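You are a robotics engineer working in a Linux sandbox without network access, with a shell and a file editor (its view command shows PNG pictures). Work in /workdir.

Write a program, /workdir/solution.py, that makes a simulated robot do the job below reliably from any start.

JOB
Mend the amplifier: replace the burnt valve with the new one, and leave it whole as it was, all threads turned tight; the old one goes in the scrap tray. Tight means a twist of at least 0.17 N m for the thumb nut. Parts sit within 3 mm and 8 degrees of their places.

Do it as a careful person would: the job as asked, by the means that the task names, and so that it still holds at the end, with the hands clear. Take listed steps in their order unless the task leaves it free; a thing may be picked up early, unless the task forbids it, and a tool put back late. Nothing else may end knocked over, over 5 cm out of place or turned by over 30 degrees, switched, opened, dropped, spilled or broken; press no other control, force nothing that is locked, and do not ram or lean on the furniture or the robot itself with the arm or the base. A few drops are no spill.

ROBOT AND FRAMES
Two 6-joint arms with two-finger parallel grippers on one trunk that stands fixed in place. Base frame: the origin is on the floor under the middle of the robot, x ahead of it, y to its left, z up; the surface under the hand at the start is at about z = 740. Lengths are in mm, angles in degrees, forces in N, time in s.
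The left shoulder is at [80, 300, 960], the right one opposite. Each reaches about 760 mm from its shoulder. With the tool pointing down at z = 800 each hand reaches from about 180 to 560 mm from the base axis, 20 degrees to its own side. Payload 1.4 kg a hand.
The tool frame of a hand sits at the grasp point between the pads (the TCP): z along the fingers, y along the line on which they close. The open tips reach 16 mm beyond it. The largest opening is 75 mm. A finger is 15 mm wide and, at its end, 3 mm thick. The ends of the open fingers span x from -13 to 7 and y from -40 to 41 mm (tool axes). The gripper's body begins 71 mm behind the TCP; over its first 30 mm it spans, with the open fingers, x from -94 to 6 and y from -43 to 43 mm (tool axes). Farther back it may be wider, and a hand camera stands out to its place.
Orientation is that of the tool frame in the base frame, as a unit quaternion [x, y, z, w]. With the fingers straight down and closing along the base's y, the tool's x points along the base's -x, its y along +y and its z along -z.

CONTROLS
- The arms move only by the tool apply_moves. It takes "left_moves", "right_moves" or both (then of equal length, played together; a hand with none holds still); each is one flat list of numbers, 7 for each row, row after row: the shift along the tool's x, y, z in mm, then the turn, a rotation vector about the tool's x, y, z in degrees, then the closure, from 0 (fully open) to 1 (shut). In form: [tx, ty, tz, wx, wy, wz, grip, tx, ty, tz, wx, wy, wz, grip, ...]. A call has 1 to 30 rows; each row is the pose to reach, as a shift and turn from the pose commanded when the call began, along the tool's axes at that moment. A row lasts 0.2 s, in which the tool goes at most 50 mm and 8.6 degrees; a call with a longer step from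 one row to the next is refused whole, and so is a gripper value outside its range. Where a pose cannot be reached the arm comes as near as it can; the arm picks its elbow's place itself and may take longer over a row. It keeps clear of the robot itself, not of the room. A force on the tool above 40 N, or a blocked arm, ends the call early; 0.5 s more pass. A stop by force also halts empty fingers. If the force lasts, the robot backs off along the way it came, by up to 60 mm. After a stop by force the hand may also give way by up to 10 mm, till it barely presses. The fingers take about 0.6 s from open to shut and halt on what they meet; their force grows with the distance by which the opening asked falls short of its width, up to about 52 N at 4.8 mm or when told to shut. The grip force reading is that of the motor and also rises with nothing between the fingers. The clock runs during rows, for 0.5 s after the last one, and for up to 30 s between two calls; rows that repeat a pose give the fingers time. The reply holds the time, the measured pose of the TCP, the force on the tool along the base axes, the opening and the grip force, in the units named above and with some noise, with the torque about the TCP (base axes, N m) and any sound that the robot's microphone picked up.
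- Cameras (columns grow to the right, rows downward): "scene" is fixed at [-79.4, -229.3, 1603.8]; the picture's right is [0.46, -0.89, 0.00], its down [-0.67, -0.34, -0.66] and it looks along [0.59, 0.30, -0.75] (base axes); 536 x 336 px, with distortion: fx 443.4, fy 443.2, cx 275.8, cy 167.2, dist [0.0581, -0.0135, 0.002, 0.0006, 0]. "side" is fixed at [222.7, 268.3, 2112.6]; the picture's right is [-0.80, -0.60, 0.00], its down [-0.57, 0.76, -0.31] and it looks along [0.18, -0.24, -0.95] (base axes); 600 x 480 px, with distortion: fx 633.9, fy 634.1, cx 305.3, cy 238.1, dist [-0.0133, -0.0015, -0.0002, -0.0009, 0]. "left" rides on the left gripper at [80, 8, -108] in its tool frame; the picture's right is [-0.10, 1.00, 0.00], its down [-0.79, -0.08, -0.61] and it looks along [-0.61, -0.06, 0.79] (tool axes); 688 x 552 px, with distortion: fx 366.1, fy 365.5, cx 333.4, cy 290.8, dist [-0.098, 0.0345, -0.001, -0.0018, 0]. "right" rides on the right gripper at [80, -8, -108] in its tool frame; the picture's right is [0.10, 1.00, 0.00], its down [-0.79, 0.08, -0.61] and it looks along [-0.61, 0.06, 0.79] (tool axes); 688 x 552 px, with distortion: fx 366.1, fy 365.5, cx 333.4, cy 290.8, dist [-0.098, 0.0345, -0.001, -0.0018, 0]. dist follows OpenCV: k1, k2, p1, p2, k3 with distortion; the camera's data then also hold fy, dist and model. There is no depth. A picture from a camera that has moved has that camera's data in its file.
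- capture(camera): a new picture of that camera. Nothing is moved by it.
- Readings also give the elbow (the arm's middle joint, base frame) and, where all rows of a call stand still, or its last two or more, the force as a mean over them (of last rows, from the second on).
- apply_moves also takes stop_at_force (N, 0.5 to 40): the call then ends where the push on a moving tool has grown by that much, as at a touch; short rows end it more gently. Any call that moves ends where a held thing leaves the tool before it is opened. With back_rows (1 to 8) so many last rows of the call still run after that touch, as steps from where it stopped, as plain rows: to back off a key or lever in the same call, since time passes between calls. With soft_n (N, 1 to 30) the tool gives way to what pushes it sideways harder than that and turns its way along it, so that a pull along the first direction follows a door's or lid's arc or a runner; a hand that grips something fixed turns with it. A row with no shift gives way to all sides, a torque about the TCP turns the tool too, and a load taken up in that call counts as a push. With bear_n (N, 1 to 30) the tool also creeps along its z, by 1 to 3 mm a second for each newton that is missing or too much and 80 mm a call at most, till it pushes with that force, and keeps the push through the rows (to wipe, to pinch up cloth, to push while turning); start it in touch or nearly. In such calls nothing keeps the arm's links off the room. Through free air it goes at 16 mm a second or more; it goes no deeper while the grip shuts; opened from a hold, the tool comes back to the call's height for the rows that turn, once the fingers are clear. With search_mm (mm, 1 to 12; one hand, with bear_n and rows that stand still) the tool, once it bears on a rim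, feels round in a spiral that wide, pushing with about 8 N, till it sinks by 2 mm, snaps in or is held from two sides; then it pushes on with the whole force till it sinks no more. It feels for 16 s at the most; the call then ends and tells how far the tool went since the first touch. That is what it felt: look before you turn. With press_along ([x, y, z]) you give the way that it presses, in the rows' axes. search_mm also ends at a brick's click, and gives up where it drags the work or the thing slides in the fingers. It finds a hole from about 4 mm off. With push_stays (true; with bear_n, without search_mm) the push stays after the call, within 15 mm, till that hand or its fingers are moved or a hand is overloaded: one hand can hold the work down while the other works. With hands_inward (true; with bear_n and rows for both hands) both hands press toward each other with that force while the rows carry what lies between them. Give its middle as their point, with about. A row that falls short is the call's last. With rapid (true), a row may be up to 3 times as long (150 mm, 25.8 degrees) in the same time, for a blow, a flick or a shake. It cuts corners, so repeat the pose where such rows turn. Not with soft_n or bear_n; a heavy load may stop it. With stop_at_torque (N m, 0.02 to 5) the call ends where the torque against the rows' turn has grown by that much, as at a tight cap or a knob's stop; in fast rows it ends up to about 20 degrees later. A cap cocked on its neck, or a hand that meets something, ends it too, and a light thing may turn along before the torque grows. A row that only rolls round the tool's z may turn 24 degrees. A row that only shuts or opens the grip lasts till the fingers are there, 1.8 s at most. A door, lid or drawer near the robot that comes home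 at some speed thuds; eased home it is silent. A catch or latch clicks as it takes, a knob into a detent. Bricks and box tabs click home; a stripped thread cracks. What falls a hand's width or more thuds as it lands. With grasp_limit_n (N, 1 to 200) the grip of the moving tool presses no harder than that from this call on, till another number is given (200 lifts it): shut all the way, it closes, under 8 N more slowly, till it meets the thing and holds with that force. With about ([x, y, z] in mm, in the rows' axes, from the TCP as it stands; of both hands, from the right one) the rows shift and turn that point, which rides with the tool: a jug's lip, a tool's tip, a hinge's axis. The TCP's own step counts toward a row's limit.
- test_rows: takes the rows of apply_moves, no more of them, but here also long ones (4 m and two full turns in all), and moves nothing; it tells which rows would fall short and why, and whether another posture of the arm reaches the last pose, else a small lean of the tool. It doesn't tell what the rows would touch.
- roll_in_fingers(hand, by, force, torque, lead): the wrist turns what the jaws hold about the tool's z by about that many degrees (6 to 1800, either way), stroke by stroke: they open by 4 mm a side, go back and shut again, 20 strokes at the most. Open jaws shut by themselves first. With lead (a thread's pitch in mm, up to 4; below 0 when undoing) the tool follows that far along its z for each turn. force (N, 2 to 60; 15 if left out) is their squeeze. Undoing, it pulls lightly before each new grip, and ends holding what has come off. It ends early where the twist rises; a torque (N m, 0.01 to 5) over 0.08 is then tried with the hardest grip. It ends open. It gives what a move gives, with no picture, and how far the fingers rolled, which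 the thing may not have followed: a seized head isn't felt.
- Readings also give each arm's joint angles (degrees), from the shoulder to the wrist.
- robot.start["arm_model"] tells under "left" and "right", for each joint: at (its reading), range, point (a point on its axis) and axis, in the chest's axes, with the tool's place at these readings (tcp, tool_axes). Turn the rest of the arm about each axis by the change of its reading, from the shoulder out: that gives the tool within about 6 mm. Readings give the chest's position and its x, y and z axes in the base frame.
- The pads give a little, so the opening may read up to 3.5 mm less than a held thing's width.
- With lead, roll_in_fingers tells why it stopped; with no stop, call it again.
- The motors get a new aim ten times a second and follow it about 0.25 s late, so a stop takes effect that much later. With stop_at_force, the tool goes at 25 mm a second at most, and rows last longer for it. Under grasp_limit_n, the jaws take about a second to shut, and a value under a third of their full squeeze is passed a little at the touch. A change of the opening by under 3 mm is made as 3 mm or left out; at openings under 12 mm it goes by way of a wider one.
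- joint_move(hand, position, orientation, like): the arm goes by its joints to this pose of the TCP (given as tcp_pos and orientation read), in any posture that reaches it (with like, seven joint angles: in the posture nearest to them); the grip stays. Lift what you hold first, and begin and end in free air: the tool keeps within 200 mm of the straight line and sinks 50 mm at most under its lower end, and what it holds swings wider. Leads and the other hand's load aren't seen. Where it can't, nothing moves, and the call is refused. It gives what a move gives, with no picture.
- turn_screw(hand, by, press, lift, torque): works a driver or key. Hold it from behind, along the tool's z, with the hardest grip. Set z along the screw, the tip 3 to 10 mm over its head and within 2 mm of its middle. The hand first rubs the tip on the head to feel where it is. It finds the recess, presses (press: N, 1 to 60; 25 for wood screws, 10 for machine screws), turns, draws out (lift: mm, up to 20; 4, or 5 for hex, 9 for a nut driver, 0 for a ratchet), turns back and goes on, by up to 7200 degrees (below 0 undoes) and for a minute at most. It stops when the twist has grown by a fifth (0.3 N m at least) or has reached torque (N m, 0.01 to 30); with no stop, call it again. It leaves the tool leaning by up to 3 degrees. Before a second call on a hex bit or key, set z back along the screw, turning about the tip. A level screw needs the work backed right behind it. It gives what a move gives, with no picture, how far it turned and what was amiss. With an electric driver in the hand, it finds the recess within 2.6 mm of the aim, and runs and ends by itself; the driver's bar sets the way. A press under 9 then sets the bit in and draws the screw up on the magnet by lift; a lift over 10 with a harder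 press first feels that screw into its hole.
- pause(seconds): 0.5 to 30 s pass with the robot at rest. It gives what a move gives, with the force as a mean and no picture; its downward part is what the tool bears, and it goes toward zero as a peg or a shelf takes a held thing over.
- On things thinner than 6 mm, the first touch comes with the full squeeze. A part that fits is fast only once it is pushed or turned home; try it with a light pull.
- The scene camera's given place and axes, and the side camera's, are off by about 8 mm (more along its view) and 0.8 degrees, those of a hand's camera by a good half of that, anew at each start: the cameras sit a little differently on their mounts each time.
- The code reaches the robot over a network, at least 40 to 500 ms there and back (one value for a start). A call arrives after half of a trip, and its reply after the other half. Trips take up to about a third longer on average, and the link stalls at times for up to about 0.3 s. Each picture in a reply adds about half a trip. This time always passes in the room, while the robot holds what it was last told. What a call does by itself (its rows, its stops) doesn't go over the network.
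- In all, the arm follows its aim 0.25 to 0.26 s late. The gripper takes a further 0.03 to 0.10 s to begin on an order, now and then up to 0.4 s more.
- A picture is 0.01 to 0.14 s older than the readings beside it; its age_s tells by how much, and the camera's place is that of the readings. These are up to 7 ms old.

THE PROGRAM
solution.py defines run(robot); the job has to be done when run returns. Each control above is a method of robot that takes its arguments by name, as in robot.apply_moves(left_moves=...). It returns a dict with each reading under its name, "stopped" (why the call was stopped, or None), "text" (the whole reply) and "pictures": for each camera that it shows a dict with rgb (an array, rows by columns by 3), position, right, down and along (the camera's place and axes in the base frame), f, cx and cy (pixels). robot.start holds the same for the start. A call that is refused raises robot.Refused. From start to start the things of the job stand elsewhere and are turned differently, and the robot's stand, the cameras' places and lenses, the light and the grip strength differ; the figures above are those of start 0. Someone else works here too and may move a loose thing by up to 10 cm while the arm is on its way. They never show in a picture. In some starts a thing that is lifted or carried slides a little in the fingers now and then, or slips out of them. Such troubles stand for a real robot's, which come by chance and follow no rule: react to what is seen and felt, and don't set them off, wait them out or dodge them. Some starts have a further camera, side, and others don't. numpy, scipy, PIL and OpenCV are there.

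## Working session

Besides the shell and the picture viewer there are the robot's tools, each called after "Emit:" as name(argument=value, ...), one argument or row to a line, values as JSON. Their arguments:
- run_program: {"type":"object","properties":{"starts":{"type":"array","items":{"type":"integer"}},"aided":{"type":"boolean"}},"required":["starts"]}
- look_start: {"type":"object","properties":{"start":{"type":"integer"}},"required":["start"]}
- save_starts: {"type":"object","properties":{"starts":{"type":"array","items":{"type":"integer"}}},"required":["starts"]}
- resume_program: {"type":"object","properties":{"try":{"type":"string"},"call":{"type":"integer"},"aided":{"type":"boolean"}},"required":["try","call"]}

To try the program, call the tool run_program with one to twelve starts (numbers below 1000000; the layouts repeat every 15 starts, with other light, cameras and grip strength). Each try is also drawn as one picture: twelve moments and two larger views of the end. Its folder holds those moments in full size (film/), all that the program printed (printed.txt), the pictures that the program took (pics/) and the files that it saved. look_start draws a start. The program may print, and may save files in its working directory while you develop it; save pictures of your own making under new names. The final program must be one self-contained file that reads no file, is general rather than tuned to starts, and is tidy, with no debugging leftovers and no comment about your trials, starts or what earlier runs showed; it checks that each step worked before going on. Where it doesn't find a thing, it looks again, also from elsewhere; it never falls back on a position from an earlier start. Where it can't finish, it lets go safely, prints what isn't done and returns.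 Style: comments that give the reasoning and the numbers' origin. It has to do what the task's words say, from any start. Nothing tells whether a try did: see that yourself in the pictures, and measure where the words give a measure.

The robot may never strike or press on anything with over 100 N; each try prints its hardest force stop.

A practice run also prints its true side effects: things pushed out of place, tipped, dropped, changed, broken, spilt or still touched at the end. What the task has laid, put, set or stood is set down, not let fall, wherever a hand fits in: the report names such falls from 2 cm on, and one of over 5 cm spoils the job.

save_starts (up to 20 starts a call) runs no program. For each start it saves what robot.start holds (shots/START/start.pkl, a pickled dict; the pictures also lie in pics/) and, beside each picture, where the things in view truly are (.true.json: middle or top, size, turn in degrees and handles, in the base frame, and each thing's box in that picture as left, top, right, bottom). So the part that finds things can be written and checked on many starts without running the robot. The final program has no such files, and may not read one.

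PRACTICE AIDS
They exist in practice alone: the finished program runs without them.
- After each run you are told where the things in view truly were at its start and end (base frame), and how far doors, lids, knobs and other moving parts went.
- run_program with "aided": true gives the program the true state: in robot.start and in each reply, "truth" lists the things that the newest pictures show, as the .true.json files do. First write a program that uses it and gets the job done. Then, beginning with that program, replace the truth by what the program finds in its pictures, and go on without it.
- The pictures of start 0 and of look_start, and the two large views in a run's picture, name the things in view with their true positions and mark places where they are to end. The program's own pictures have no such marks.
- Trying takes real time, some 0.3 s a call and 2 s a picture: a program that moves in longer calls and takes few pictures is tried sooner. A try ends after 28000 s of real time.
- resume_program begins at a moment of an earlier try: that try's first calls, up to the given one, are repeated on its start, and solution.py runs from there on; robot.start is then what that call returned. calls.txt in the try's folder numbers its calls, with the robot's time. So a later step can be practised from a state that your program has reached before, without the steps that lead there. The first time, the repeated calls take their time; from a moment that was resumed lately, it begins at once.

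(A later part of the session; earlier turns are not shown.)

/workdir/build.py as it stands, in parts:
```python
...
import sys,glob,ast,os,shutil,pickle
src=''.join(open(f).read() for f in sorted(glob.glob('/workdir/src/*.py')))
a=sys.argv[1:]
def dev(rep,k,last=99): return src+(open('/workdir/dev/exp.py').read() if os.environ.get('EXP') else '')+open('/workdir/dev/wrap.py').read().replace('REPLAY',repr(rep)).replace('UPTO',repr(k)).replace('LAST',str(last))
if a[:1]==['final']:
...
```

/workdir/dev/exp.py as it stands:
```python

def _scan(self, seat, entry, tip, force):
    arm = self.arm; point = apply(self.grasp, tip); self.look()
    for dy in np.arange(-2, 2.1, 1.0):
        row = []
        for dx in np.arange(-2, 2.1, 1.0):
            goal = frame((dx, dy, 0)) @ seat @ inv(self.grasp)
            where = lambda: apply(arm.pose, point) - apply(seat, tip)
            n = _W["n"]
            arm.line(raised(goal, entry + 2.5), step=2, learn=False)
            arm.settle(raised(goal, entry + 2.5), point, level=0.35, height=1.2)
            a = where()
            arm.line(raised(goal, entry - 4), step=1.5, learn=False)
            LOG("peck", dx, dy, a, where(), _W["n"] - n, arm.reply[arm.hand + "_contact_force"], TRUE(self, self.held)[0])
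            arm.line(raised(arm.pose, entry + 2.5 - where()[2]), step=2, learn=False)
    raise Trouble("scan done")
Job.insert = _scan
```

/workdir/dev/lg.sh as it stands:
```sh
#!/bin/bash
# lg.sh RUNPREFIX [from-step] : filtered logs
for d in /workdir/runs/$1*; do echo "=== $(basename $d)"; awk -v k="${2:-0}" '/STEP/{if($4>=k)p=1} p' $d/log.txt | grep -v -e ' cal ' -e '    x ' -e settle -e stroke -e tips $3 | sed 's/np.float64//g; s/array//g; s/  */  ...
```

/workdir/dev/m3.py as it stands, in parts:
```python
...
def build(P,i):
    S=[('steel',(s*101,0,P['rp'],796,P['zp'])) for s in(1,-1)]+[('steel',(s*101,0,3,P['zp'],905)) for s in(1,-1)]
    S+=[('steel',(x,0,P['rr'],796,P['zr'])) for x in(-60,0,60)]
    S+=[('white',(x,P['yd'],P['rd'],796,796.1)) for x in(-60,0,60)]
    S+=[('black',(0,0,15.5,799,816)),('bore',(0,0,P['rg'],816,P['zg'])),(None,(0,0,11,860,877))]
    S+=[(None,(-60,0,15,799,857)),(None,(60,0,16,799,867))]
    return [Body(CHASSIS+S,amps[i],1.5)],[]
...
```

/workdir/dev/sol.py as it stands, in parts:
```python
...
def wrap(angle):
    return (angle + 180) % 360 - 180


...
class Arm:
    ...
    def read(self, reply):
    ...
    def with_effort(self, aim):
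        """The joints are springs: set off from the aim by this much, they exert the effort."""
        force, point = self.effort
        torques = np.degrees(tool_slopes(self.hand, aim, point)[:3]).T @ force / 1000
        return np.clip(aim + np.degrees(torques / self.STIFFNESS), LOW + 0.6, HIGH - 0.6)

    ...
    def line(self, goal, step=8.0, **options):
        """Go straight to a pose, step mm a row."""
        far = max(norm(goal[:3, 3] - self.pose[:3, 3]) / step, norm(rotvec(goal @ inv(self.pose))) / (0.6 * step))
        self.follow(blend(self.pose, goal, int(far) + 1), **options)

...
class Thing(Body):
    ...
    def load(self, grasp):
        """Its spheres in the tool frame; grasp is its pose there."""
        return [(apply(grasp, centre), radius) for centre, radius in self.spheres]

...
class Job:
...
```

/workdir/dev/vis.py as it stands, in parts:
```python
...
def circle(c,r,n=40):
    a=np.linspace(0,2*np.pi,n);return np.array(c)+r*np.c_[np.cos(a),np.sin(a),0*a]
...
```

```bash
cd /workdir && W=230 dev/lg.sh 020 3 | grep -e peck -e stand -e truth;  W=230 dev/lg.sh 021 3 | grep -e peck -e stand -e truth
```

```text
[28 0s] STEP 3 stand call 28 real 0.04
[42 89s] truth ([412.0, -80.0, 780.0], ([ 9.8, -0.7, -0.4]), 'tilt', 91, 91.0, 'yaw', 143.0, 45.2)
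[45 94s] truth ([370.0, 28.0, 786.0], ([10.4, 0.4, -0.2]), 'tilt', 93, 91.2, 'yaw', -159.0, 45.4)
[63 123s] truth ([365.0, 22.0, 782.0], ([11.8, -0.2, -0.3]), 'tilt', 93, 91.6, 'yaw', -137.0, -55.5)
[66 130s] truth ([539.0, -23.0, 819.0], ([ 8.8, 2.1, -1.2]), 'tilt', 1, 0.2, 'yaw', 130.0, -27.5)
[66 130s] match stand (0.41, 30, ([ 0.47, -3.06, 0.72, -0.02, -0.02, 0.18]), 5.3)
[77 147s] peck -2.0 -2.0 [-2.07 -1.83 16.02] [-0.87 -0.06 10.67] 10 [-2.7, -2.6, 2.7] [538.0, -28.0, 802.0]
[88 163s] peck -1.0 -2.0 [-0.84 -2.15 12.29] [-0.76 -1.27 8.31] 10 [-5.0, -5.5, 1.0] [538.0, -28.0, 799.0]
[99 178s] peck 0.0 -2.0 [-0.03 -1.47 12.2 ] [ 0.1 -1.5 11.28] 10 [-2.2, 2.5, 1.8] [538.0, -28.0, 802.0]
[110 194s] peck 1.0 -2.0 [ 1.93 -4.37 14.49] [ 1.77 -1.21 11.85] 10 [-2.2, -0.6, 3.2] [540.0, -28.0, 803.0]
[116 203s] peck 2.0 -2.0 [ 2.08 -1.94 13.44] [ 2.51 -0.44 11.87] 5 [-2.9, -1.0, 3.1] [541.0, -28.0, 803.0]
[127 218s] peck -2.0 -1.0 [-1.55 -1.2 10.6 ] [-0.92 -0.14 9.33] 10 [-0.2, 0.2, 2.6] [538.0, -27.0, 800.0]
[135 230s] peck -1.0 -1.0 [-1.04 -1.34 12.38] [-0.76 -0.81 8.99] 7 [0.5, 0.3, 2.4] [537.0, -27.0, 800.0]
[143 241s] peck 0.0 -1.0 [ 0.06 -1.15 12.32] [ 0.55 -1.49 11.33] 7 [-2.5, 0.6, 2.9] [538.0, -28.0, 802.0]
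[154 257s] peck 1.0 -1.0 [ 1.13 -1.32 15.07] [ 1.97 1.2 11.91] 10 [-1.7, 2.3, 3.1] [540.0, -26.0, 803.0]
[162 269s] peck 2.0 -1.0 [ 1.88 -0.73 13.3 ] [ 3.56 1.52 11.82] 7 [-2.2, -1.2, 3.6] [542.0, -26.0, 803.0]
[173 285s] peck -2.0 0.0 [-1.33 -0.94 11.77] [-1.61 -0.06 8.16] 10 [-2.7, -4.0, 1.4] [537.0, -27.0, 799.0]
[184 301s] peck -1.0 0.0 [-1.08 -0.29 10.98] [-1.14 -0.16 9.28] 10 [-2.2, 0.7, 2.2] [537.0, -27.0, 800.0]
[195 316s] peck 0.0 0.0 [ 0.08 -0.31 12. ] [-0.95 0.21 9.95] 10 [-0.3, 0.9, 2.0] [538.0, -27.0, 801.0]
[205 331s] peck 1.0 0.0 [ 0.77 0.16 14.35] [ 2.27 2.38 12.1 ] 9 [0.1, 2.0, 2.2] [541.0, -25.0, 803.0]
[211 340s] peck 2.0 0.0 [ 1.9 0.1 13.44] [ 2.89 2.26 12.12] 5 [-3.0, -0.8, 3.5] [541.0, -25.0, 803.0]
[222 356s] peck -2.0 1.0 [-1.49 -0.11 11.39] [-2.17 -0.12 8.44] 10 [-0.8, -2.5, 1.8] [537.0, -27.0, 800.0]
[233 371s] peck -1.0 1.0 [-1.14 0.87 11.79] [-1.13 0.38 8.72] 10 [-1.5, -0.3, 1.9] [537.0, -27.0, 800.0]
[244 387s] peck 0.0 1.0 [-0.6 0.37 10.47] [-1.22 0.3 7.96] 10 [-4.5, -5.4, 1.7] [537.0, -27.0, 799.0]
[255 403s] peck 1.0 1.0 [-0.34 0.17 11.61] [-0.49 0.02 9.41] 10 [-0.4, 0.6, 2.9] [538.0, -27.0, 801.0]
[266 419s] peck 2.0 1.0 [-0.04 -0.07 11.53] [-0.34 -0.42 7.85] 10 [-6.2, -4.3, 1.5] [538.0, -27.0, 799.0]
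[276 434s] peck -2.0 2.0 [-1.84 1.84 12.41] [-0.86 0.37 11.4 ] 9 [0.0, -1.9, 2.0] [538.0, -26.0, 803.0]
[287 449s] peck -1.0 2.0 [-0.82 1.68 12.83] [-0.17 2.96 11.93] 10 [-0.6, -0.6, 2.9] [538.0, -24.0, 803.0]
[298 465s] peck 0.0 2.0 [ 0.22 1.97 15.18] [ 1.27 3.77 11.99] 10 [0.3, 0.3, 2.6] [539.0, -23.0, 803.0]
[303 472s] peck 1.0 2.0 [ 1.1 2.29 13.24] [ 0.98 2.17 11.95] 4 [-2.4, -1.8, 2.6] [539.0, -24.0, 803.0]
[308 479s] peck 2.0 2.0 [ 1.75 2.19 13.66] [ 2.38 4.11 12.27] 4 [-1.6, -1.8, 3.1] [540.0, -23.0, 803.0]
[309 480s] TROUBLE scan done ['stand_valve', 'into_stand', '_scan']
[29 0s] STEP 3 stand call 29 real 0.04
[49 101s] truth ([362.0, 335.0, 782.0], ([ 7.6, 5.3, -0.8]), 'tilt', 92, 91.7, 'yaw', -65.0, -165.8)
[52 108s] truth ([447.0, 309.0, 819.0], ([6.5, 6.3, 0.8]), 'tilt', 1, 0.2, 'yaw', 148.0, -44.7)
[52 108s] match stand (0.63, 128, ([ 1.45, 0.58, -0.56, 0.05, -0.03, -0.13]), 2.2)
[61 123s] peck -2.0 -2.0 [-2.03 -1.78 13.79] [-1.57 -1.83 7.31] 8 [-0.2, 1.3, 2.8] [448.0, 309.0, 800.0]
[68 135s] peck -1.0 -2.0 [-1.03 -1.81 14.28] [-1.59 -1.7 6.36] 6 [-0.7, 1.9, 2.4] [449.0, 309.0, 799.0]
[75 146s] peck 0.0 -2.0 [-0.27 -2.17 13.47] [ 4.09 -0.82 10.47] 6 [-4.7, -1.0, 3.5] [453.0, 309.0, 803.0]
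[80 155s] peck 1.0 -2.0 [ 0.86 -1.84 13.14] [ 1.77 -1.46 10.16] 4 [-2.9, 1.0, 6.1] [451.0, 308.0, 803.0]
[84 162s] peck 2.0 -2.0 [ 2.16 -2.11 13.27] [ 4.62 -3.67 10.17] 3 [-3.4, -1.8, 4.4] [454.0, 307.0, 803.0]
[93 177s] peck -2.0 -1.0 [-2.09 -1.16 13.7 ] [-0.78 -0.58 6.73] 8 [-3.1, -1.3, 2.9] [449.0, 310.0, 799.0]
[98 186s] peck -1.0 -1.0 [-0.95 -1.16 13.07] [-0.78 -0.21 6.08] 4 [-0.2, 0.1, 3.0] [449.0, 310.0, 798.0]
[102 194s] peck 0.0 -1.0 [-0.18 -1.08 13. ] [-1.64 -1.03 5.04] 3 [0.0, -0.3, 2.6] [448.0, 309.0, 797.0]
[107 202s] peck 1.0 -1.0 [ 0.8 -1.27 13.15] [ 2.28 -0.85 10.02] 4 [-2.9, 0.3, 7.0] [452.0, 309.0, 803.0]
[118 220s] peck 2.0 -1.0 [ 2.17 -1.26 11.88] [ 4.49 -2.23 10.35] 10 [-3.5, -2.1, 4.0] [454.0, 309.0, 803.0]
[128 237s] peck -2.0 0.0 [-2.05 0.08 12.3 ] [-0.41 -0.17 6.5 ] 9 [-2.5, -1.4, 1.6] [449.0, 310.0, 799.0]
[139 255s] peck -1.0 0.0 [-0.9 -0.26 11.54] [0.25 0.07 6.45] 10 [-0.2, 0.0, 3.2] [450.0, 310.0, 799.0]
[149 271s] peck 0.0 0.0 [ 0.05 0.29 12.38] [-0.81 -0.2 6.05] 9 [-0.4, 0.9, 1.9] [449.0, 309.0, 799.0]
[156 283s] peck 1.0 0.0 [ 0.89 -0.26 12.48] [-1.31 -0.33 5.41] 6 [0.1, 0.9, 2.6] [449.0, 310.0, 798.0]
[167 301s] peck 2.0 0.0 [ 1.97 -0.35 12.56] [-0.7 -0.89 5.22] 10 [0.0, 0.7, 2.4] [449.0, 309.0, 797.0]
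[178 320s] peck -2.0 1.0 [-2.07 1.03 11.93] [ 0.54 -0.04 10.28] 10 [-3.4, -1.2, 3.6] [450.0, 311.0, 803.0]
[189 338s] peck -1.0 1.0 [-0.9 0.72 13.09] [-1.39 -0.54 6.63] 10 [-0.8, -0.2, 2.4] [448.0, 310.0, 799.0]
[194 347s] peck 0.0 1.0 [ 0.15 1.09 13.22] [-1.15 -0.49 5.93] 4 [-0.1, 0.4, 2.3] [449.0, 310.0, 798.0]
[204 363s] peck 1.0 1.0 [ 1.1 1.11 13.35] [-1.54 -0.15 4.62] 9 [0.1, 0.7, 2.0] [449.0, 310.0, 797.0]
[215 381s] peck 2.0 1.0 [ 1.84 0.76 11.1 ] [ 5.65 1.61 10.42] 10 [-3.8, -1.1, 4.8] [455.0, 311.0, 803.0]
[219 388s] peck -2.0 2.0 [-2.04 1.97 12.48] [ 0.88 1.84 10.1 ] 3 [-3.7, -2.3, 3.9] [450.0, 313.0, 803.0]
[230 406s] peck -1.0 2.0 [-0.17 2.91 14.26] [ 1.11 1.68 10.01] 10 [-2.1, 2.3, 5.2] [450.0, 312.0, 803.0]
[241 424s] peck 0.0 2.0 [ 0.3 2.29 11.76] [ 1.76 -0.46 10.08] 10 [-1.6, 1.0, 5.1] [451.0, 311.0, 803.0]
[249 438s] peck 1.0 2.0 [ 0.89 2.29 13.9 ] [ 2.06 -0.53 9.96] 7 [-1.8, 0.7, 5.1] [451.0, 311.0, 803.0]
[260 456s] peck 2.0 2.0 [ 3.69 2.65 14.57] [ 5.48 2.05 11.61] 10 [-3.0, 1.4, 7.5] [454.0, 314.0, 804.0]
[261 457s] TROUBLE scan done ['stand_valve', 'into_stand', '_scan']
```

```bash
cd /workdir
cat > dev/f1.py <<'E'
import sys,os,pickle,runpy,numpy as np,subprocess
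os.environ['EXP']='1'
D={}
for run,k in (('020_start0','3'),('021_start3','3')):
    src=''.join(open('/workdir/src/'+f).read() for f in sorted(os.listdir('/workdir/src')))+open('/workdir/dev/exp.py').read()+open('/workdir/dev/wrap.py').read().replace('REPLAY',repr(run)).replace('UPTO',repr(k)).replace('LAST','99')
    os.chdir('/tmp');g={};exec(src,g);rec=[]
    send=g['Arm'].send
    def hook(s,aims,send=send,rec=rec,g=g,**o):
        q0=s.q.copy();prev=None if s.sent is None else s.sent.copy();A=np.array([s.with_effort(a) for a in aims]);off=A[-1]-aims[-1]
        send(s,aims,**o);rec.append(dict(n=g['_W']['n'],q0=q0,prev=prev,aims=A,off=off,q1=s.q.copy(),who=sys._getframe(1).f_code.co_name,dead=s.dead.copy(),t=s.reply['time']))
    g['Arm'].send=hook;g['run'](None);D[run]=rec
pickle.dump(D,open('/tmp/f1.pkl','wb'))
E
python dev/f1.py; cat > dev/plot.py <<'E'
import cv2,numpy as np
def panel(sets,xr,yr,title,w=460,h=380):
    im=np.full((h,w,3),255,np.uint8);P=lambda x,y:(int((x-xr[0])/(xr[1]-xr[0])*w),int(h-(y-yr[0])/(yr[1]-yr[0])*h))
    for r,ax in((xr,0),(yr,1)):
        st=10**np.floor(np.log10((r[1]-r[0])/3));st*=5 if (r[1]-r[0])/st>15 else 1
        for v in np.arange(np.ceil(r[0]/st)*st,r[1],st):
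            a,b=(P(v,yr[0]),P(v,yr[1])) if ax==0 else (P(xr[0],v),P(xr[1],v))
            cv2.line(im,a,b,(120,)*3 if abs(v)<1e-9 else (220,)*3,1);cv2.putText(im,'%g'%round(v,3),(a[0]+2,a[1]-3),0,.35,(0,0,0))
    for (x,y),c in zip(sets,[(200,0,0),(0,0,220),(0,150,0),(200,0,200),(0,150,200),(0,0,0)]):
        for a,b in zip(x,y): cv2.circle(im,P(a,b),2,c,-1)
    cv2.putText(im,title,(60,14),0,.5,(0,0,0));cv2.rectangle(im,(0,0),(w-1,h-1),(0,0,0));return im
def save(ims,c=3):
    while len(ims)%c: ims.append(0*ims[0])
    cv2.imwrite('/workdir/v/a.png',np.vstack([np.hstack(ims[i:i+c]) for i in range(0,len(ims),c)]))
E
cd dev; python - <<'E'
import pickle,numpy as np
from plot import *
np.set_printoptions(precision=2,suppress=True,linewidth=200)
D=pickle.load(open('/tmp/f1.pkl','rb'));ims=[]
for j in range(6):
    S=[]
    for run,rec in D.items():
        R=[r for r in rec if r['who']=='settle']
        S.append(([r['aims'][0][j]-r['off'][j]-r['q0'][j] for r in R],[r['q1'][j]-r['q0'][j] for r in R]))
    ims.append(panel(S,(-3,3),(-1.2,1.2),'j%d motion vs push'%(j+1),600,420))
save(ims)
for run,rec in D.items(): print(rec[-1]['dead'],rec[-1]['q1'])
E
```

```text
scan done
scan done
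[[0.37 1.61 1.02 0.79 1.02 0.81]
 [0.48 1.31 0.68 0.71 0.85 0.94]] [ 44.13  50.83  -7.75  10.07 -58.58  52.59]
[[0.37 1.45 1.21 0.81 0.92 0.67]
 [0.35 1.29 0.75 0.94 0.75 0.61]] [ 20.37  24.52  50.   -30.5  -53.3   40.3 ]
```

View /workdir/v/a.png

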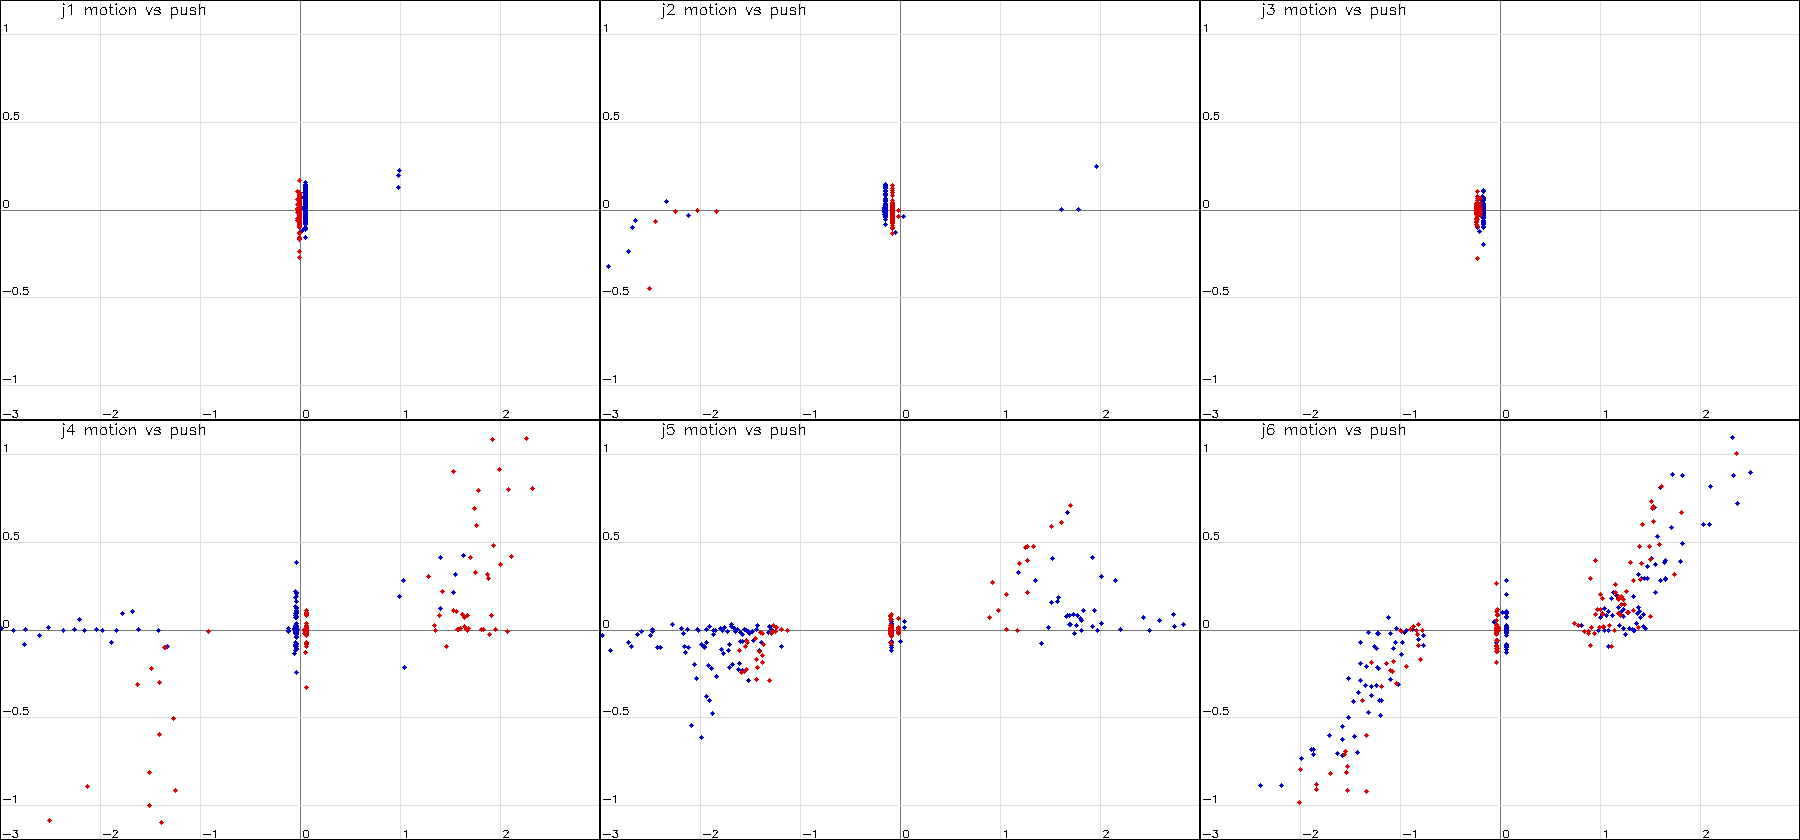

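```bash
cd /workdir/dev; python - <<'E'
import pickle,numpy as np
np.set_printoptions(precision=2,suppress=True,linewidth=200,sign=' ',floatmode='fixed')
D=pickle.load(open('/tmp/f1.pkl','rb'))
for run,lo,hi in (('021_start3',53,85),('020_start0',67,78)):
  for r in D[run]:
    if lo<=r['n']<=hi: print(r['n'],r['who'][:3],len(r['aims']),'prev',r['prev']-r['q0'],'push',r['aims'][0]-r['q0'],'end',r['aims'][-1]-r['q1'],'moved',r['q1']-r['q0'])
E
grep settle ../runs/021_start3/log.txt | head -12
```

```text
54 run 9 prev [ 0.40 -1.68  0.50 -0.85 -1.33  0.55] push [-0.04  1.82  0.42 -1.64 -0.44 -0.27] end [-0.02  1.26  0.60 -1.59 -1.31 -0.48] moved [-0.29  3.39  0.47 -3.37 -0.01 -0.64]
55 set 4 prev [-0.02  1.26  0.60 -1.59 -1.31 -0.48] push [-0.01 -0.18 -0.30 -1.90 -1.60  1.62] end [ 0.03 -0.04 -0.30 -0.38 -0.45 -0.25] moved [-0.04 -0.14 -0.00 -0.31 -0.12  0.82]
56 set 4 prev [ 0.03 -0.04 -0.30 -0.38 -0.45 -0.25] push [-0.01 -0.18 -0.30 -0.21 -1.75  1.03] end [-0.06 -0.18 -0.28 -0.30 -0.48  0.24] moved [ 0.05  0.00 -0.02  0.09 -0.10  0.09]
57 set 4 prev [-0.06 -0.18 -0.28 -0.30 -0.48  0.24] push [-0.01 -0.18 -0.30 -0.21 -1.81  1.29] end [-0.04 -0.18 -0.28 -0.20 -0.41  0.26] moved [ 0.03  0.00 -0.02 -0.01 -0.12  0.10]
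58 set 4 prev [-0.04 -0.18 -0.28 -0.20 -0.41  0.26] push [-0.01 -0.18 -0.30 -1.63 -0.28 -1.37] end [-0.09 -0.17 -0.29 -0.35 -0.28 -0.05] moved [ 0.08 -0.01 -0.01 -0.10 -0.01 -0.41]
59 set 4 prev [-0.09 -0.17 -0.29 -0.35 -0.28 -0.05] push [-0.01 -0.18 -0.30 -1.62 -0.28 -0.81] end [-0.01 -0.21 -0.29 -0.28 -0.30 -0.02] moved [-0.00  0.04 -0.01 -0.10  0.02 -0.09]
60 set 4 prev [-0.01 -0.21 -0.29 -0.28 -0.30 -0.02] push [-0.01 -0.18 -0.30 -0.21 -0.29  1.41] end [-0.04 -0.16 -0.23 -0.32 -0.30  0.01] moved [ 0.04 -0.02 -0.07  0.11  0.01  0.29]
61 run 7 prev [-0.04 -0.16 -0.23 -0.32 -0.30  0.01] push [-0.06  1.64  0.14 -1.51  0.07 -0.65] end [-0.13  1.15  0.52 -0.66  0.64 -0.49] moved [-0.18  1.80  0.26 -2.32  0.20 -0.80]
62 run 6 prev [-0.13  1.15  0.52 -0.66  0.64 -0.49] push [ 0.00 -2.09 -0.38  1.12 -0.20  0.00] end [-0.02 -1.52 -1.08  0.81 -0.18  0.00] moved [ 0.02 -1.69 -0.37  1.51 -0.01  0.00]
63 run 3 prev [-0.02 -1.52 -1.08  0.81 -0.18  0.00] push [-0.62  0.44 -1.40  1.34  0.69  0.65] end [-0.52  0.29 -0.81  0.44  0.66  0.54] moved [-0.11  0.15 -0.60  0.90  0.04  0.12]
64 set 4 prev [-0.52  0.29 -0.81  0.44  0.66  0.54] push [-0.01 -0.18 -0.30  1.49 -0.29 -1.83] end [ 0.07 -0.13 -0.27 -0.32 -0.35  0.19] moved [-0.08 -0.04 -0.03  0.60  0.06 -0.91]
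65 set 4 prev [ 0.07 -0.13 -0.27 -0.32 -0.35  0.19] push [-0.01 -0.18 -0.30 -0.21 -0.29  1.21] end [-0.01 -0.16 -0.30 -0.20 -0.29  0.24] moved [-0.00 -0.01 -0.00 -0.01  0.00  0.09]
66 set 4 prev [-0.01 -0.16 -0.30 -0.20 -0.29  0.24] push [-0.01 -0.18 -0.30 -0.21 -0.29  1.27] end [-0.10 -0.22 -0.31 -0.21 -0.21  0.02] moved [ 0.09  0.04  0.01  0.00 -0.08  0.22]
67 set 4 prev [-0.10 -0.22 -0.31 -0.21 -0.21  0.02] push [-0.01 -0.18 -0.30 -0.21 -0.29  0.95] end [ 0.04 -0.16 -0.29 -0.21 -0.35 -0.06] moved [-0.04 -0.02 -0.01  0.01  0.06  0.09]
68 run 7 prev [ 0.04 -0.16 -0.29 -0.21 -0.35 -0.06] push [-0.13  1.56  0.87 -1.64 -0.13  0.75] end [-0.43  1.14  0.72 -1.35  0.11  0.30] moved [-0.12  1.70  0.65 -2.30  0.01  1.00]
69 run 6 prev [-0.43  1.14  0.72 -1.35  0.11  0.30] push [-0.00 -2.14 -0.44  1.18 -0.20  0.01] end [-0.12 -1.57 -0.96  0.68 -0.20  0.10] moved [ 0.12 -1.86 -0.52  1.89  0.01 -0.10]
70 run 3 prev [-0.12 -1.57 -0.96  0.68 -0.20  0.10] push [-0.61  1.57  0.89 -1.54  0.36 -1.16] end [-0.51  1.11  0.02 -0.84  0.35 -0.78] moved [-0.11  0.46  0.87 -0.70  0.01 -0.38]
71 set 4 prev [-0.51  1.11  0.02 -0.84  0.35 -0.78] push [-0.01 -0.18 -0.30 -2.78 -1.63 -0.02] end [-0.18 -0.15 -0.25 -0.13 -0.38 -0.11] moved [ 0.17 -0.03 -0.05 -1.09 -0.21  0.08]
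72 set 4 prev [-0.18 -0.15 -0.25 -0.13 -0.38 -0.11] push [-0.01 -0.18 -0.30 -0.21 -1.47  0.96] end [-0.04 -0.12 -0.28 -0.31 -0.47 -0.21] moved [ 0.03 -0.06 -0.02  0.09  0.02  0.40]
73 set 4 prev [-0.04 -0.12 -0.28 -0.31 -0.47 -0.21] push [-0.01 -0.18 -0.30 -0.21 -1.75 -0.02] end [-0.07 -0.16 -0.29 -0.21 -0.29 -0.13] moved [ 0.06 -0.02 -0.01 -0.01 -0.23  0.11]
74 set 4 prev [-0.07 -0.16 -0.29 -0.21 -0.29 -0.13] push [-0.01 -0.18 -0.30 -0.21 -0.29 -1.33] end [-0.03 -0.18 -0.29 -0.22 -0.29  0.18] moved [ 0.02  0.00 -0.01  0.01  0.00 -0.60]
75 run 7 prev [-0.03 -0.18 -0.29 -0.22 -0.29  0.18] push [-0.13  1.59 -1.16 -0.96  0.35 -0.11] end [-0.33  1.29 -1.19 -0.05  0.83 -0.10] moved [-0.29  1.47 -0.59 -1.49  0.21 -0.51]
76 run 4 prev [-0.33  1.29 -1.19 -0.05  0.83 -0.10] push [-0.00 -2.08 -0.36  1.10 -0.19  0.01] end [-0.02 -1.55 -0.59  1.30 -0.16  0.01] moved [ 0.02 -0.89 -0.09  0.20 -0.03 -0.00]
77 run 5 prev [-0.02 -1.55 -0.59  1.30 -0.16  0.01] push [-0.28 -1.76 -0.65  1.52  0.62  0.83] end [-0.43 -1.66 -1.21  1.46  0.59  0.65] moved [-0.16 -0.49 -0.23  1.80  0.32  0.51]
78 set 4 prev [-0.43 -1.66 -1.21  1.46  0.59  0.65] push [-0.01 -0.18 -0.30  1.64 -0.29 -1.99] end [-0.08 -0.28 -0.30 -0.72 -0.21 -0.02] moved [ 0.07  0.10  0.00  1.09 -0.07 -0.80]
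79 set 4 prev [-0.08 -0.28 -0.30 -0.72 -0.21 -0.02] push [-0.01 -0.18 -0.30 -1.68 -0.28  1.53] end [ 0.01 -0.17 -0.30 -0.26 -0.27 -0.17] moved [-0.02 -0.01 -0.00 -0.30 -0.02  0.70]
80 run 7 prev [ 0.01 -0.17 -0.30 -0.26 -0.27 -0.17] push [-0.06  1.55  0.28 -1.43 -0.15  0.16] end [-0.27  1.83  0.62 -1.30  0.07  0.67] moved [-0.03  0.88  0.32 -1.49 -0.01  0.08]
81 run 4 prev [-0.27  1.83  0.62 -1.30  0.07  0.67] push [-0.00 -2.11 -0.46  1.15 -0.19  0.01] end [-0.01 -1.54 -0.79  1.17 -0.21  0.09] moved [ 0.01 -0.97 -0.10  0.41  0.02 -0.08]
82 run 3 prev [-0.01 -1.54 -0.79  1.17 -0.21  0.09] push [-0.53  0.27 -1.65  1.79  0.43 -0.20] end [-0.23  0.17 -1.46  1.19  0.23 -0.09] moved [-0.31  0.10 -0.19  0.61  0.19 -0.11]
83 set 4 prev [-0.23  0.17 -1.46  1.19  0.23 -0.09] push [-0.01 -0.18 -0.30 -0.22  1.08 -1.54] end [-0.07 -0.19 -0.31 -0.22 -0.36  0.14] moved [ 0.06  0.01  0.01  0.00  0.40 -0.70]
84 run 7 prev [-0.07 -0.19 -0.31 -0.22 -0.36  0.14] push [ 0.14  1.56 -0.15 -1.38 -1.04  0.88] end [ 0.31  1.36 -0.66 -0.28 -0.62  0.76] moved [ 0.33  1.46 -0.01 -2.01 -1.10  0.72]
85 run 4 prev [ 0.31  1.36 -0.66 -0.28 -0.62  0.76] push [-0.00 -2.11 -0.39  1.14 -0.19  0.01] end [ 0.19 -1.75 -0.71  1.38 -0.20  0.11] moved [-0.19 -0.76 -0.03  0.19  0.00 -0.11]
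68 run 10 prev [-0.36  1.05  0.95 -1.27 -1.46  1.01] push [-0.17  0.26  1.00 -1.51 -0.30 -0.53] end [-0.43  1.49  0.46 -0.81 -0.66 -0.61] moved [-0.28  0.05  3.28 -4.23 -0.00 -0.89]
69 set 4 prev [-0.43  1.49  0.46 -0.81 -0.66 -0.61] push [ 0.05 -0.30 -0.26 -0.26 -0.33 -1.61] end [-0.04 -0.21 -0.21 -0.30 -0.30  0.30] moved [ 0.10 -0.09 -0.05  0.04 -0.03 -0.71]
70 set 4 prev [-0.04 -0.21 -0.21 -0.30 -0.30  0.30] push [ 0.05 -0.30 -0.26 -0.27 -0.33  1.61] end [ 0.06 -0.27 -0.24 -0.26 -0.37 -0.35] moved [-0.00 -0.02 -0.01 -0.01  0.04  0.81]
71 set 4 prev [ 0.06 -0.27 -0.24 -0.26 -0.37 -0.35] push [ 0.05 -0.30 -0.26 -0.26 -0.33 -1.57] end [-0.01 -0.29 -0.25 -0.26 -0.31  0.22] moved [ 0.07 -0.01 -0.00 -0.00 -0.02 -0.71]
72 set 4 prev [-0.01 -0.29 -0.25 -0.26 -0.31  0.22] push [ 0.05 -0.30 -0.26 -0.26 -0.33  1.19] end [ 0.01 -0.31 -0.25 -0.35 -0.33  0.23] moved [ 0.05  0.02 -0.01  0.08  0.01  0.13]
73 set 4 prev [ 0.01 -0.31 -0.25 -0.35 -0.33  0.23] push [ 0.05 -0.30 -0.26 -0.26 -0.33  1.24] end [ 0.04 -0.29 -0.25 -0.27 -0.33  0.24] moved [ 0.01 -0.00 -0.01  0.01 -0.00  0.08]
74 set 4 prev [ 0.04 -0.29 -0.25 -0.27 -0.33  0.24] push [ 0.05 -0.30 -0.26 -0.26 -0.33  1.25] end [ 0.01 -0.30 -0.26 -0.25 -0.33  0.12] moved [ 0.04  0.00 -0.00 -0.01  0.00  0.12]
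75 set 4 prev [ 0.01 -0.30 -0.26 -0.25 -0.33  0.12] push [ 0.05 -0.30 -0.26 -0.26 -0.33  1.09] end [ 0.06 -0.30 -0.25 -0.26 -0.33  0.12] moved [-0.01  0.00 -0.01 -0.00  0.00 -0.00]
76 set 4 prev [ 0.06 -0.30 -0.25 -0.26 -0.33  0.12] push [ 0.05 -0.30 -0.26 -0.26 -0.33  1.10] end [ 0.05 -0.28 -0.28 -0.18 -0.32  0.19] moved [ 0.01 -0.01  0.02 -0.09 -0.00 -0.09]
77 run 9 prev [ 0.05 -0.28 -0.28 -0.18 -0.32  0.19] push [-0.04  1.43  0.08 -1.13 -0.26  0.97] end [-0.10  1.58  0.57 -0.85 -0.35  0.88] moved [-0.19  0.80  0.20 -0.99 -0.01  0.85]
78 run 4 prev [-0.10  1.58  0.57 -0.85 -0.35  0.88] push [-0.00 -2.09 -0.63  0.75 -0.24  0.01] end [ 0.04 -2.01 -1.03  0.58 -0.25  0.28] moved [-0.04 -0.24 -0.11  0.39  0.01 -0.27]
[46 98s]   settle 8 [-0.01  0.13 -1.61 -0.12  0.28  0.24]
[60 121s]   settle 6 [ 0.03 -0.22 -0.29 -0.13  0.23  0.23]
[67 132s]   settle 4 [ 0.03 -0.19 -0.78  0.57 -0.7  -0.39]
[74 144s]   settle 4 [ 0.27  0.17  0.03 -0.03  0.68  0.14]
[79 153s]   settle 2 [ 0.14 -0.16  0.36  0.13 -0.14 -0.09]
[83 160s]   settle 1 [-0.16  0.11  0.23  0.01 -0.18 -0.43]
[92 175s]   settle 6 [ 0.09  0.16 -0.2   0.12  0.09 -0.27]
[97 184s]   settle 2 [-0.05  0.16  0.43 -0.1   0.37  0.4 ]
[101 191s]   settle 1 [ 0.18  0.08  0.5   0.26 -0.43 -0.31]
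[106 200s]   settle 2 [ 0.2   0.27  0.35  0.19 -0.05 -0.04]
[117 218s]   settle 8 [-0.17  0.26  1.62 -0.46 -0.05 -0.15]
[127 235s]   settle 7 [ 0.05 -0.08  1.2  -0.33  0.25 -0.19]
```

```bash
cd /workdir; python - <<'E'
import pickle,numpy as np
L=pickle.load(open('runs/020_start0/log.pkl','rb'))['log']
for n in list(range(68,78)):
    r=L[n-1]['r'];print(n,r['right_joint angles'],r['right_tcp_pos'],r['right_orientation'],r['right_elbow'],r['right_contact_force'],r['right_wrist_torque'])
for n in list(range(68,78)):
    r=L[n-1]['r']
    if 'left_joint angles' in r: print(n,r['left_joint angles'],r['left_tcp_pos'],r['left_orientation'],r['left_elbow'])
print(L[70]['r']['text']);print(L[70]['r'].keys())
E
```

```text
68 [43.9, 49.4, 0.0, 84.5, 9.5, 148.6, 52.5] [528.1, -20.9, 836.0] [0.215, 0.814, -0.105, 0.529] [219.2, -147.1, 1132.2] [-0.9, 1.4, 1.4] [0.01, 0.03, -0.01]
69 [44.0, 49.3, 0.0, 84.4, 9.5, 148.6, 51.8] [527.5, -20.5, 837.0] [0.21, 0.815, -0.108, 0.529] [218.0, -147.0, 1132.1] [-0.8, 0.1, -0.7] [0.0, 0.02, 0.03]
70 [44.0, 49.3, 0.0, 84.4, 9.5, 148.6, 52.6] [527.9, -19.8, 837.3] [0.216, 0.814, -0.103, 0.529] [218.0, -147.0, 1132.1] [-0.4, 0.1, -0.6] [-0.01, 0.0, 0.0]
71 [44.1, 49.3, 0.0, 84.4, 9.5, 148.6, 51.9] [527.4, -19.8, 837.4] [0.21, 0.815, -0.106, 0.529] [218.0, -147.0, 1132.1] [0.9, 2.7, 0.5] [-0.04, 0.06, -0.02]
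72 [44.1, 49.3, 0.0, 84.4, 9.6, 148.6, 52.0] [527.0, -19.4, 837.1] [0.211, 0.815, -0.106, 0.529] [218.0, -147.0, 1132.1] [-1.2, -1.2, -0.2] [0.01, 0.01, 0.02]
73 [44.1, 49.3, 0.0, 84.4, 9.6, 148.6, 52.1] [527.0, -19.2, 837.2] [0.211, 0.815, -0.106, 0.529] [218.0, -147.0, 1132.1] [-1.4, -2.0, -0.8] [-0.03, 0.02, 0.01]
74 [44.2, 49.3, 0.0, 84.4, 9.6, 148.6, 52.2] [526.9, -18.8, 837.2] [0.212, 0.815, -0.105, 0.529] [218.1, -146.0, 1132.1] [0.1, -0.7, 0.0] [0.01, 0.04, 0.01]
75 [44.2, 49.3, 0.0, 84.4, 9.6, 148.6, 52.2] [527.0, -18.8, 837.2] [0.212, 0.815, -0.105, 0.529] [218.1, -146.0, 1132.1] [-0.5, -1.3, -1.4] [0.02, 0.02, 0.04]
76 [44.2, 49.3, 0.0, 84.4, 9.5, 148.6, 52.1] [527.0, -18.7, 837.4] [0.212, 0.815, -0.105, 0.529] [218.1, -146.0, 1132.1] [0.0, 1.6, -0.2] [-0.02, 0.02, 0.0]
77 [44.0, 50.1, 0.0, 84.6, 8.5, 148.6, 53.0] [528.4, -19.6, 830.9] [0.218, 0.813, -0.102, 0.53] [220.0, -145.0, 1129.2] [-2.7, -2.6, 2.7] [-0.02, 0.06, 0.07]
68 [0.6, 2.6, 0.0, 98.9, 77.3, 90.8, -0.7] [305.2, 300.1, 992.2] [0.011, 1.0, 0.007, 0.01] [92.0, 299.9, 1224.1]
69 [0.6, 2.6, 0.0, 98.9, 77.3, 90.8, -0.7] [305.2, 300.1, 992.2] [0.011, 1.0, 0.007, 0.01] [92.0, 299.9, 1224.1]
70 [0.6, 2.6, 0.0, 98.9, 77.3, 90.8, -0.7] [305.1, 300.1, 992.2] [0.011, 1.0, 0.007, 0.01] [92.0, 299.9, 1224.1]
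71 [0.6, 2.6, 0.0, 98.9, 77.3, 90.8, -0.7] [305.1, 300.1, 992.3] [0.011, 1.0, 0.007, 0.01] [92.0, 299.9, 1224.1]
72 [0.6, 2.6, 0.0, 98.9, 77.3, 90.8, -0.7] [305.1, 300.1, 992.3] [0.011, 1.0, 0.007, 0.01] [92.0, 299.9, 1224.1]
73 [0.6, 2.6, 0.0, 98.9, 77.3, 90.8, -0.7] [305.1, 300.1, 992.3] [0.011, 1.0, 0.007, 0.011] [92.0, 299.9, 1224.1]
74 [0.6, 2.6, 0.0, 98.9, 77.3, 90.8, -0.7] [305.1, 300.1, 992.3] [0.011, 1.0, 0.007, 0.011] [92.0, 299.9, 1224.1]
75 [0.6, 2.6, 0.0, 98.9, 77.3, 90.8, -0.7] [305.1, 300.1, 992.3] [0.011, 1.0, 0.007, 0.011] [92.0, 299.9, 1224.1]
76 [0.6, 2.6, 0.0, 98.9, 77.3, 90.8, -0.7] [305.1, 300.1, 992.4] [0.011, 1.0, 0.007, 0.011] [92.0, 299.9, 1224.1]
77 [0.6, 2.6, 0.0, 98.9, 77.3, 90.8, -0.7] [305.1, 300.1, 992.4] [0.011, 1.0, 0.007, 0.011] [92.0, 299.9, 1224.1]
time: 137.7
left_tcp_pos: [305.1, 300.1, 992.3]
left_orientation: [0.011, 1.0, 0.007, 0.01]
left_contact_force: [1.0, -0.6, -0.2]
left_wrist_torque: [-0.01, -0.08, 0.02]
left_opening: 74.9
left_grasp_force: 0.1
left_joint angles: [0.6, 2.6, 0.0, 98.9, 77.3, 90.8, -0.7]
left_elbow: [92.0, 299.9, 1224.1]
right_tcp_pos: [527.4, -19.8, 837.4]
right_orientation: [0.21, 0.815, -0.106, 0.529]
right_contact_force: [0.9, 2.7, 0.5]
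right_wrist_torque: [-0.04, 0.06, -0.02]
right_opening: 26.6
right_grasp_force: 30.8
right_joint angles: [44.1, 49.3, 0.0, 84.4, 9.5, 148.6, 51.9]
right_elbow: [218.0, -147.0, 1132.1]
right joints allow a turn about the tool's z of: [60.0, -170.0]
chest position: [-0.1, 0.1, 960.0]
chest axes: [[1.0, 0.0, 0.0], [0.0, 1.0, 0.0], [0.0, 0.0, 1.0]]
dict_keys(['stopped', 'text', 'time', 'left_tcp_pos', 'left_orientation', 'left_contact_force', 'left_wrist_torque', 'left_opening', 'left_grasp_force', 'left_joint angles', 'left_elbow', 'right_tcp_pos', 'right_orientation', 'right_contact_force', 'right_wrist_torque', 'right_opening', 'right_grasp_force', 'right_joint angles', 'right_elbow', "right joints allow a turn about the tool's z of", 'chest position', 'chest axes', 'truth', 'pictures'])
```

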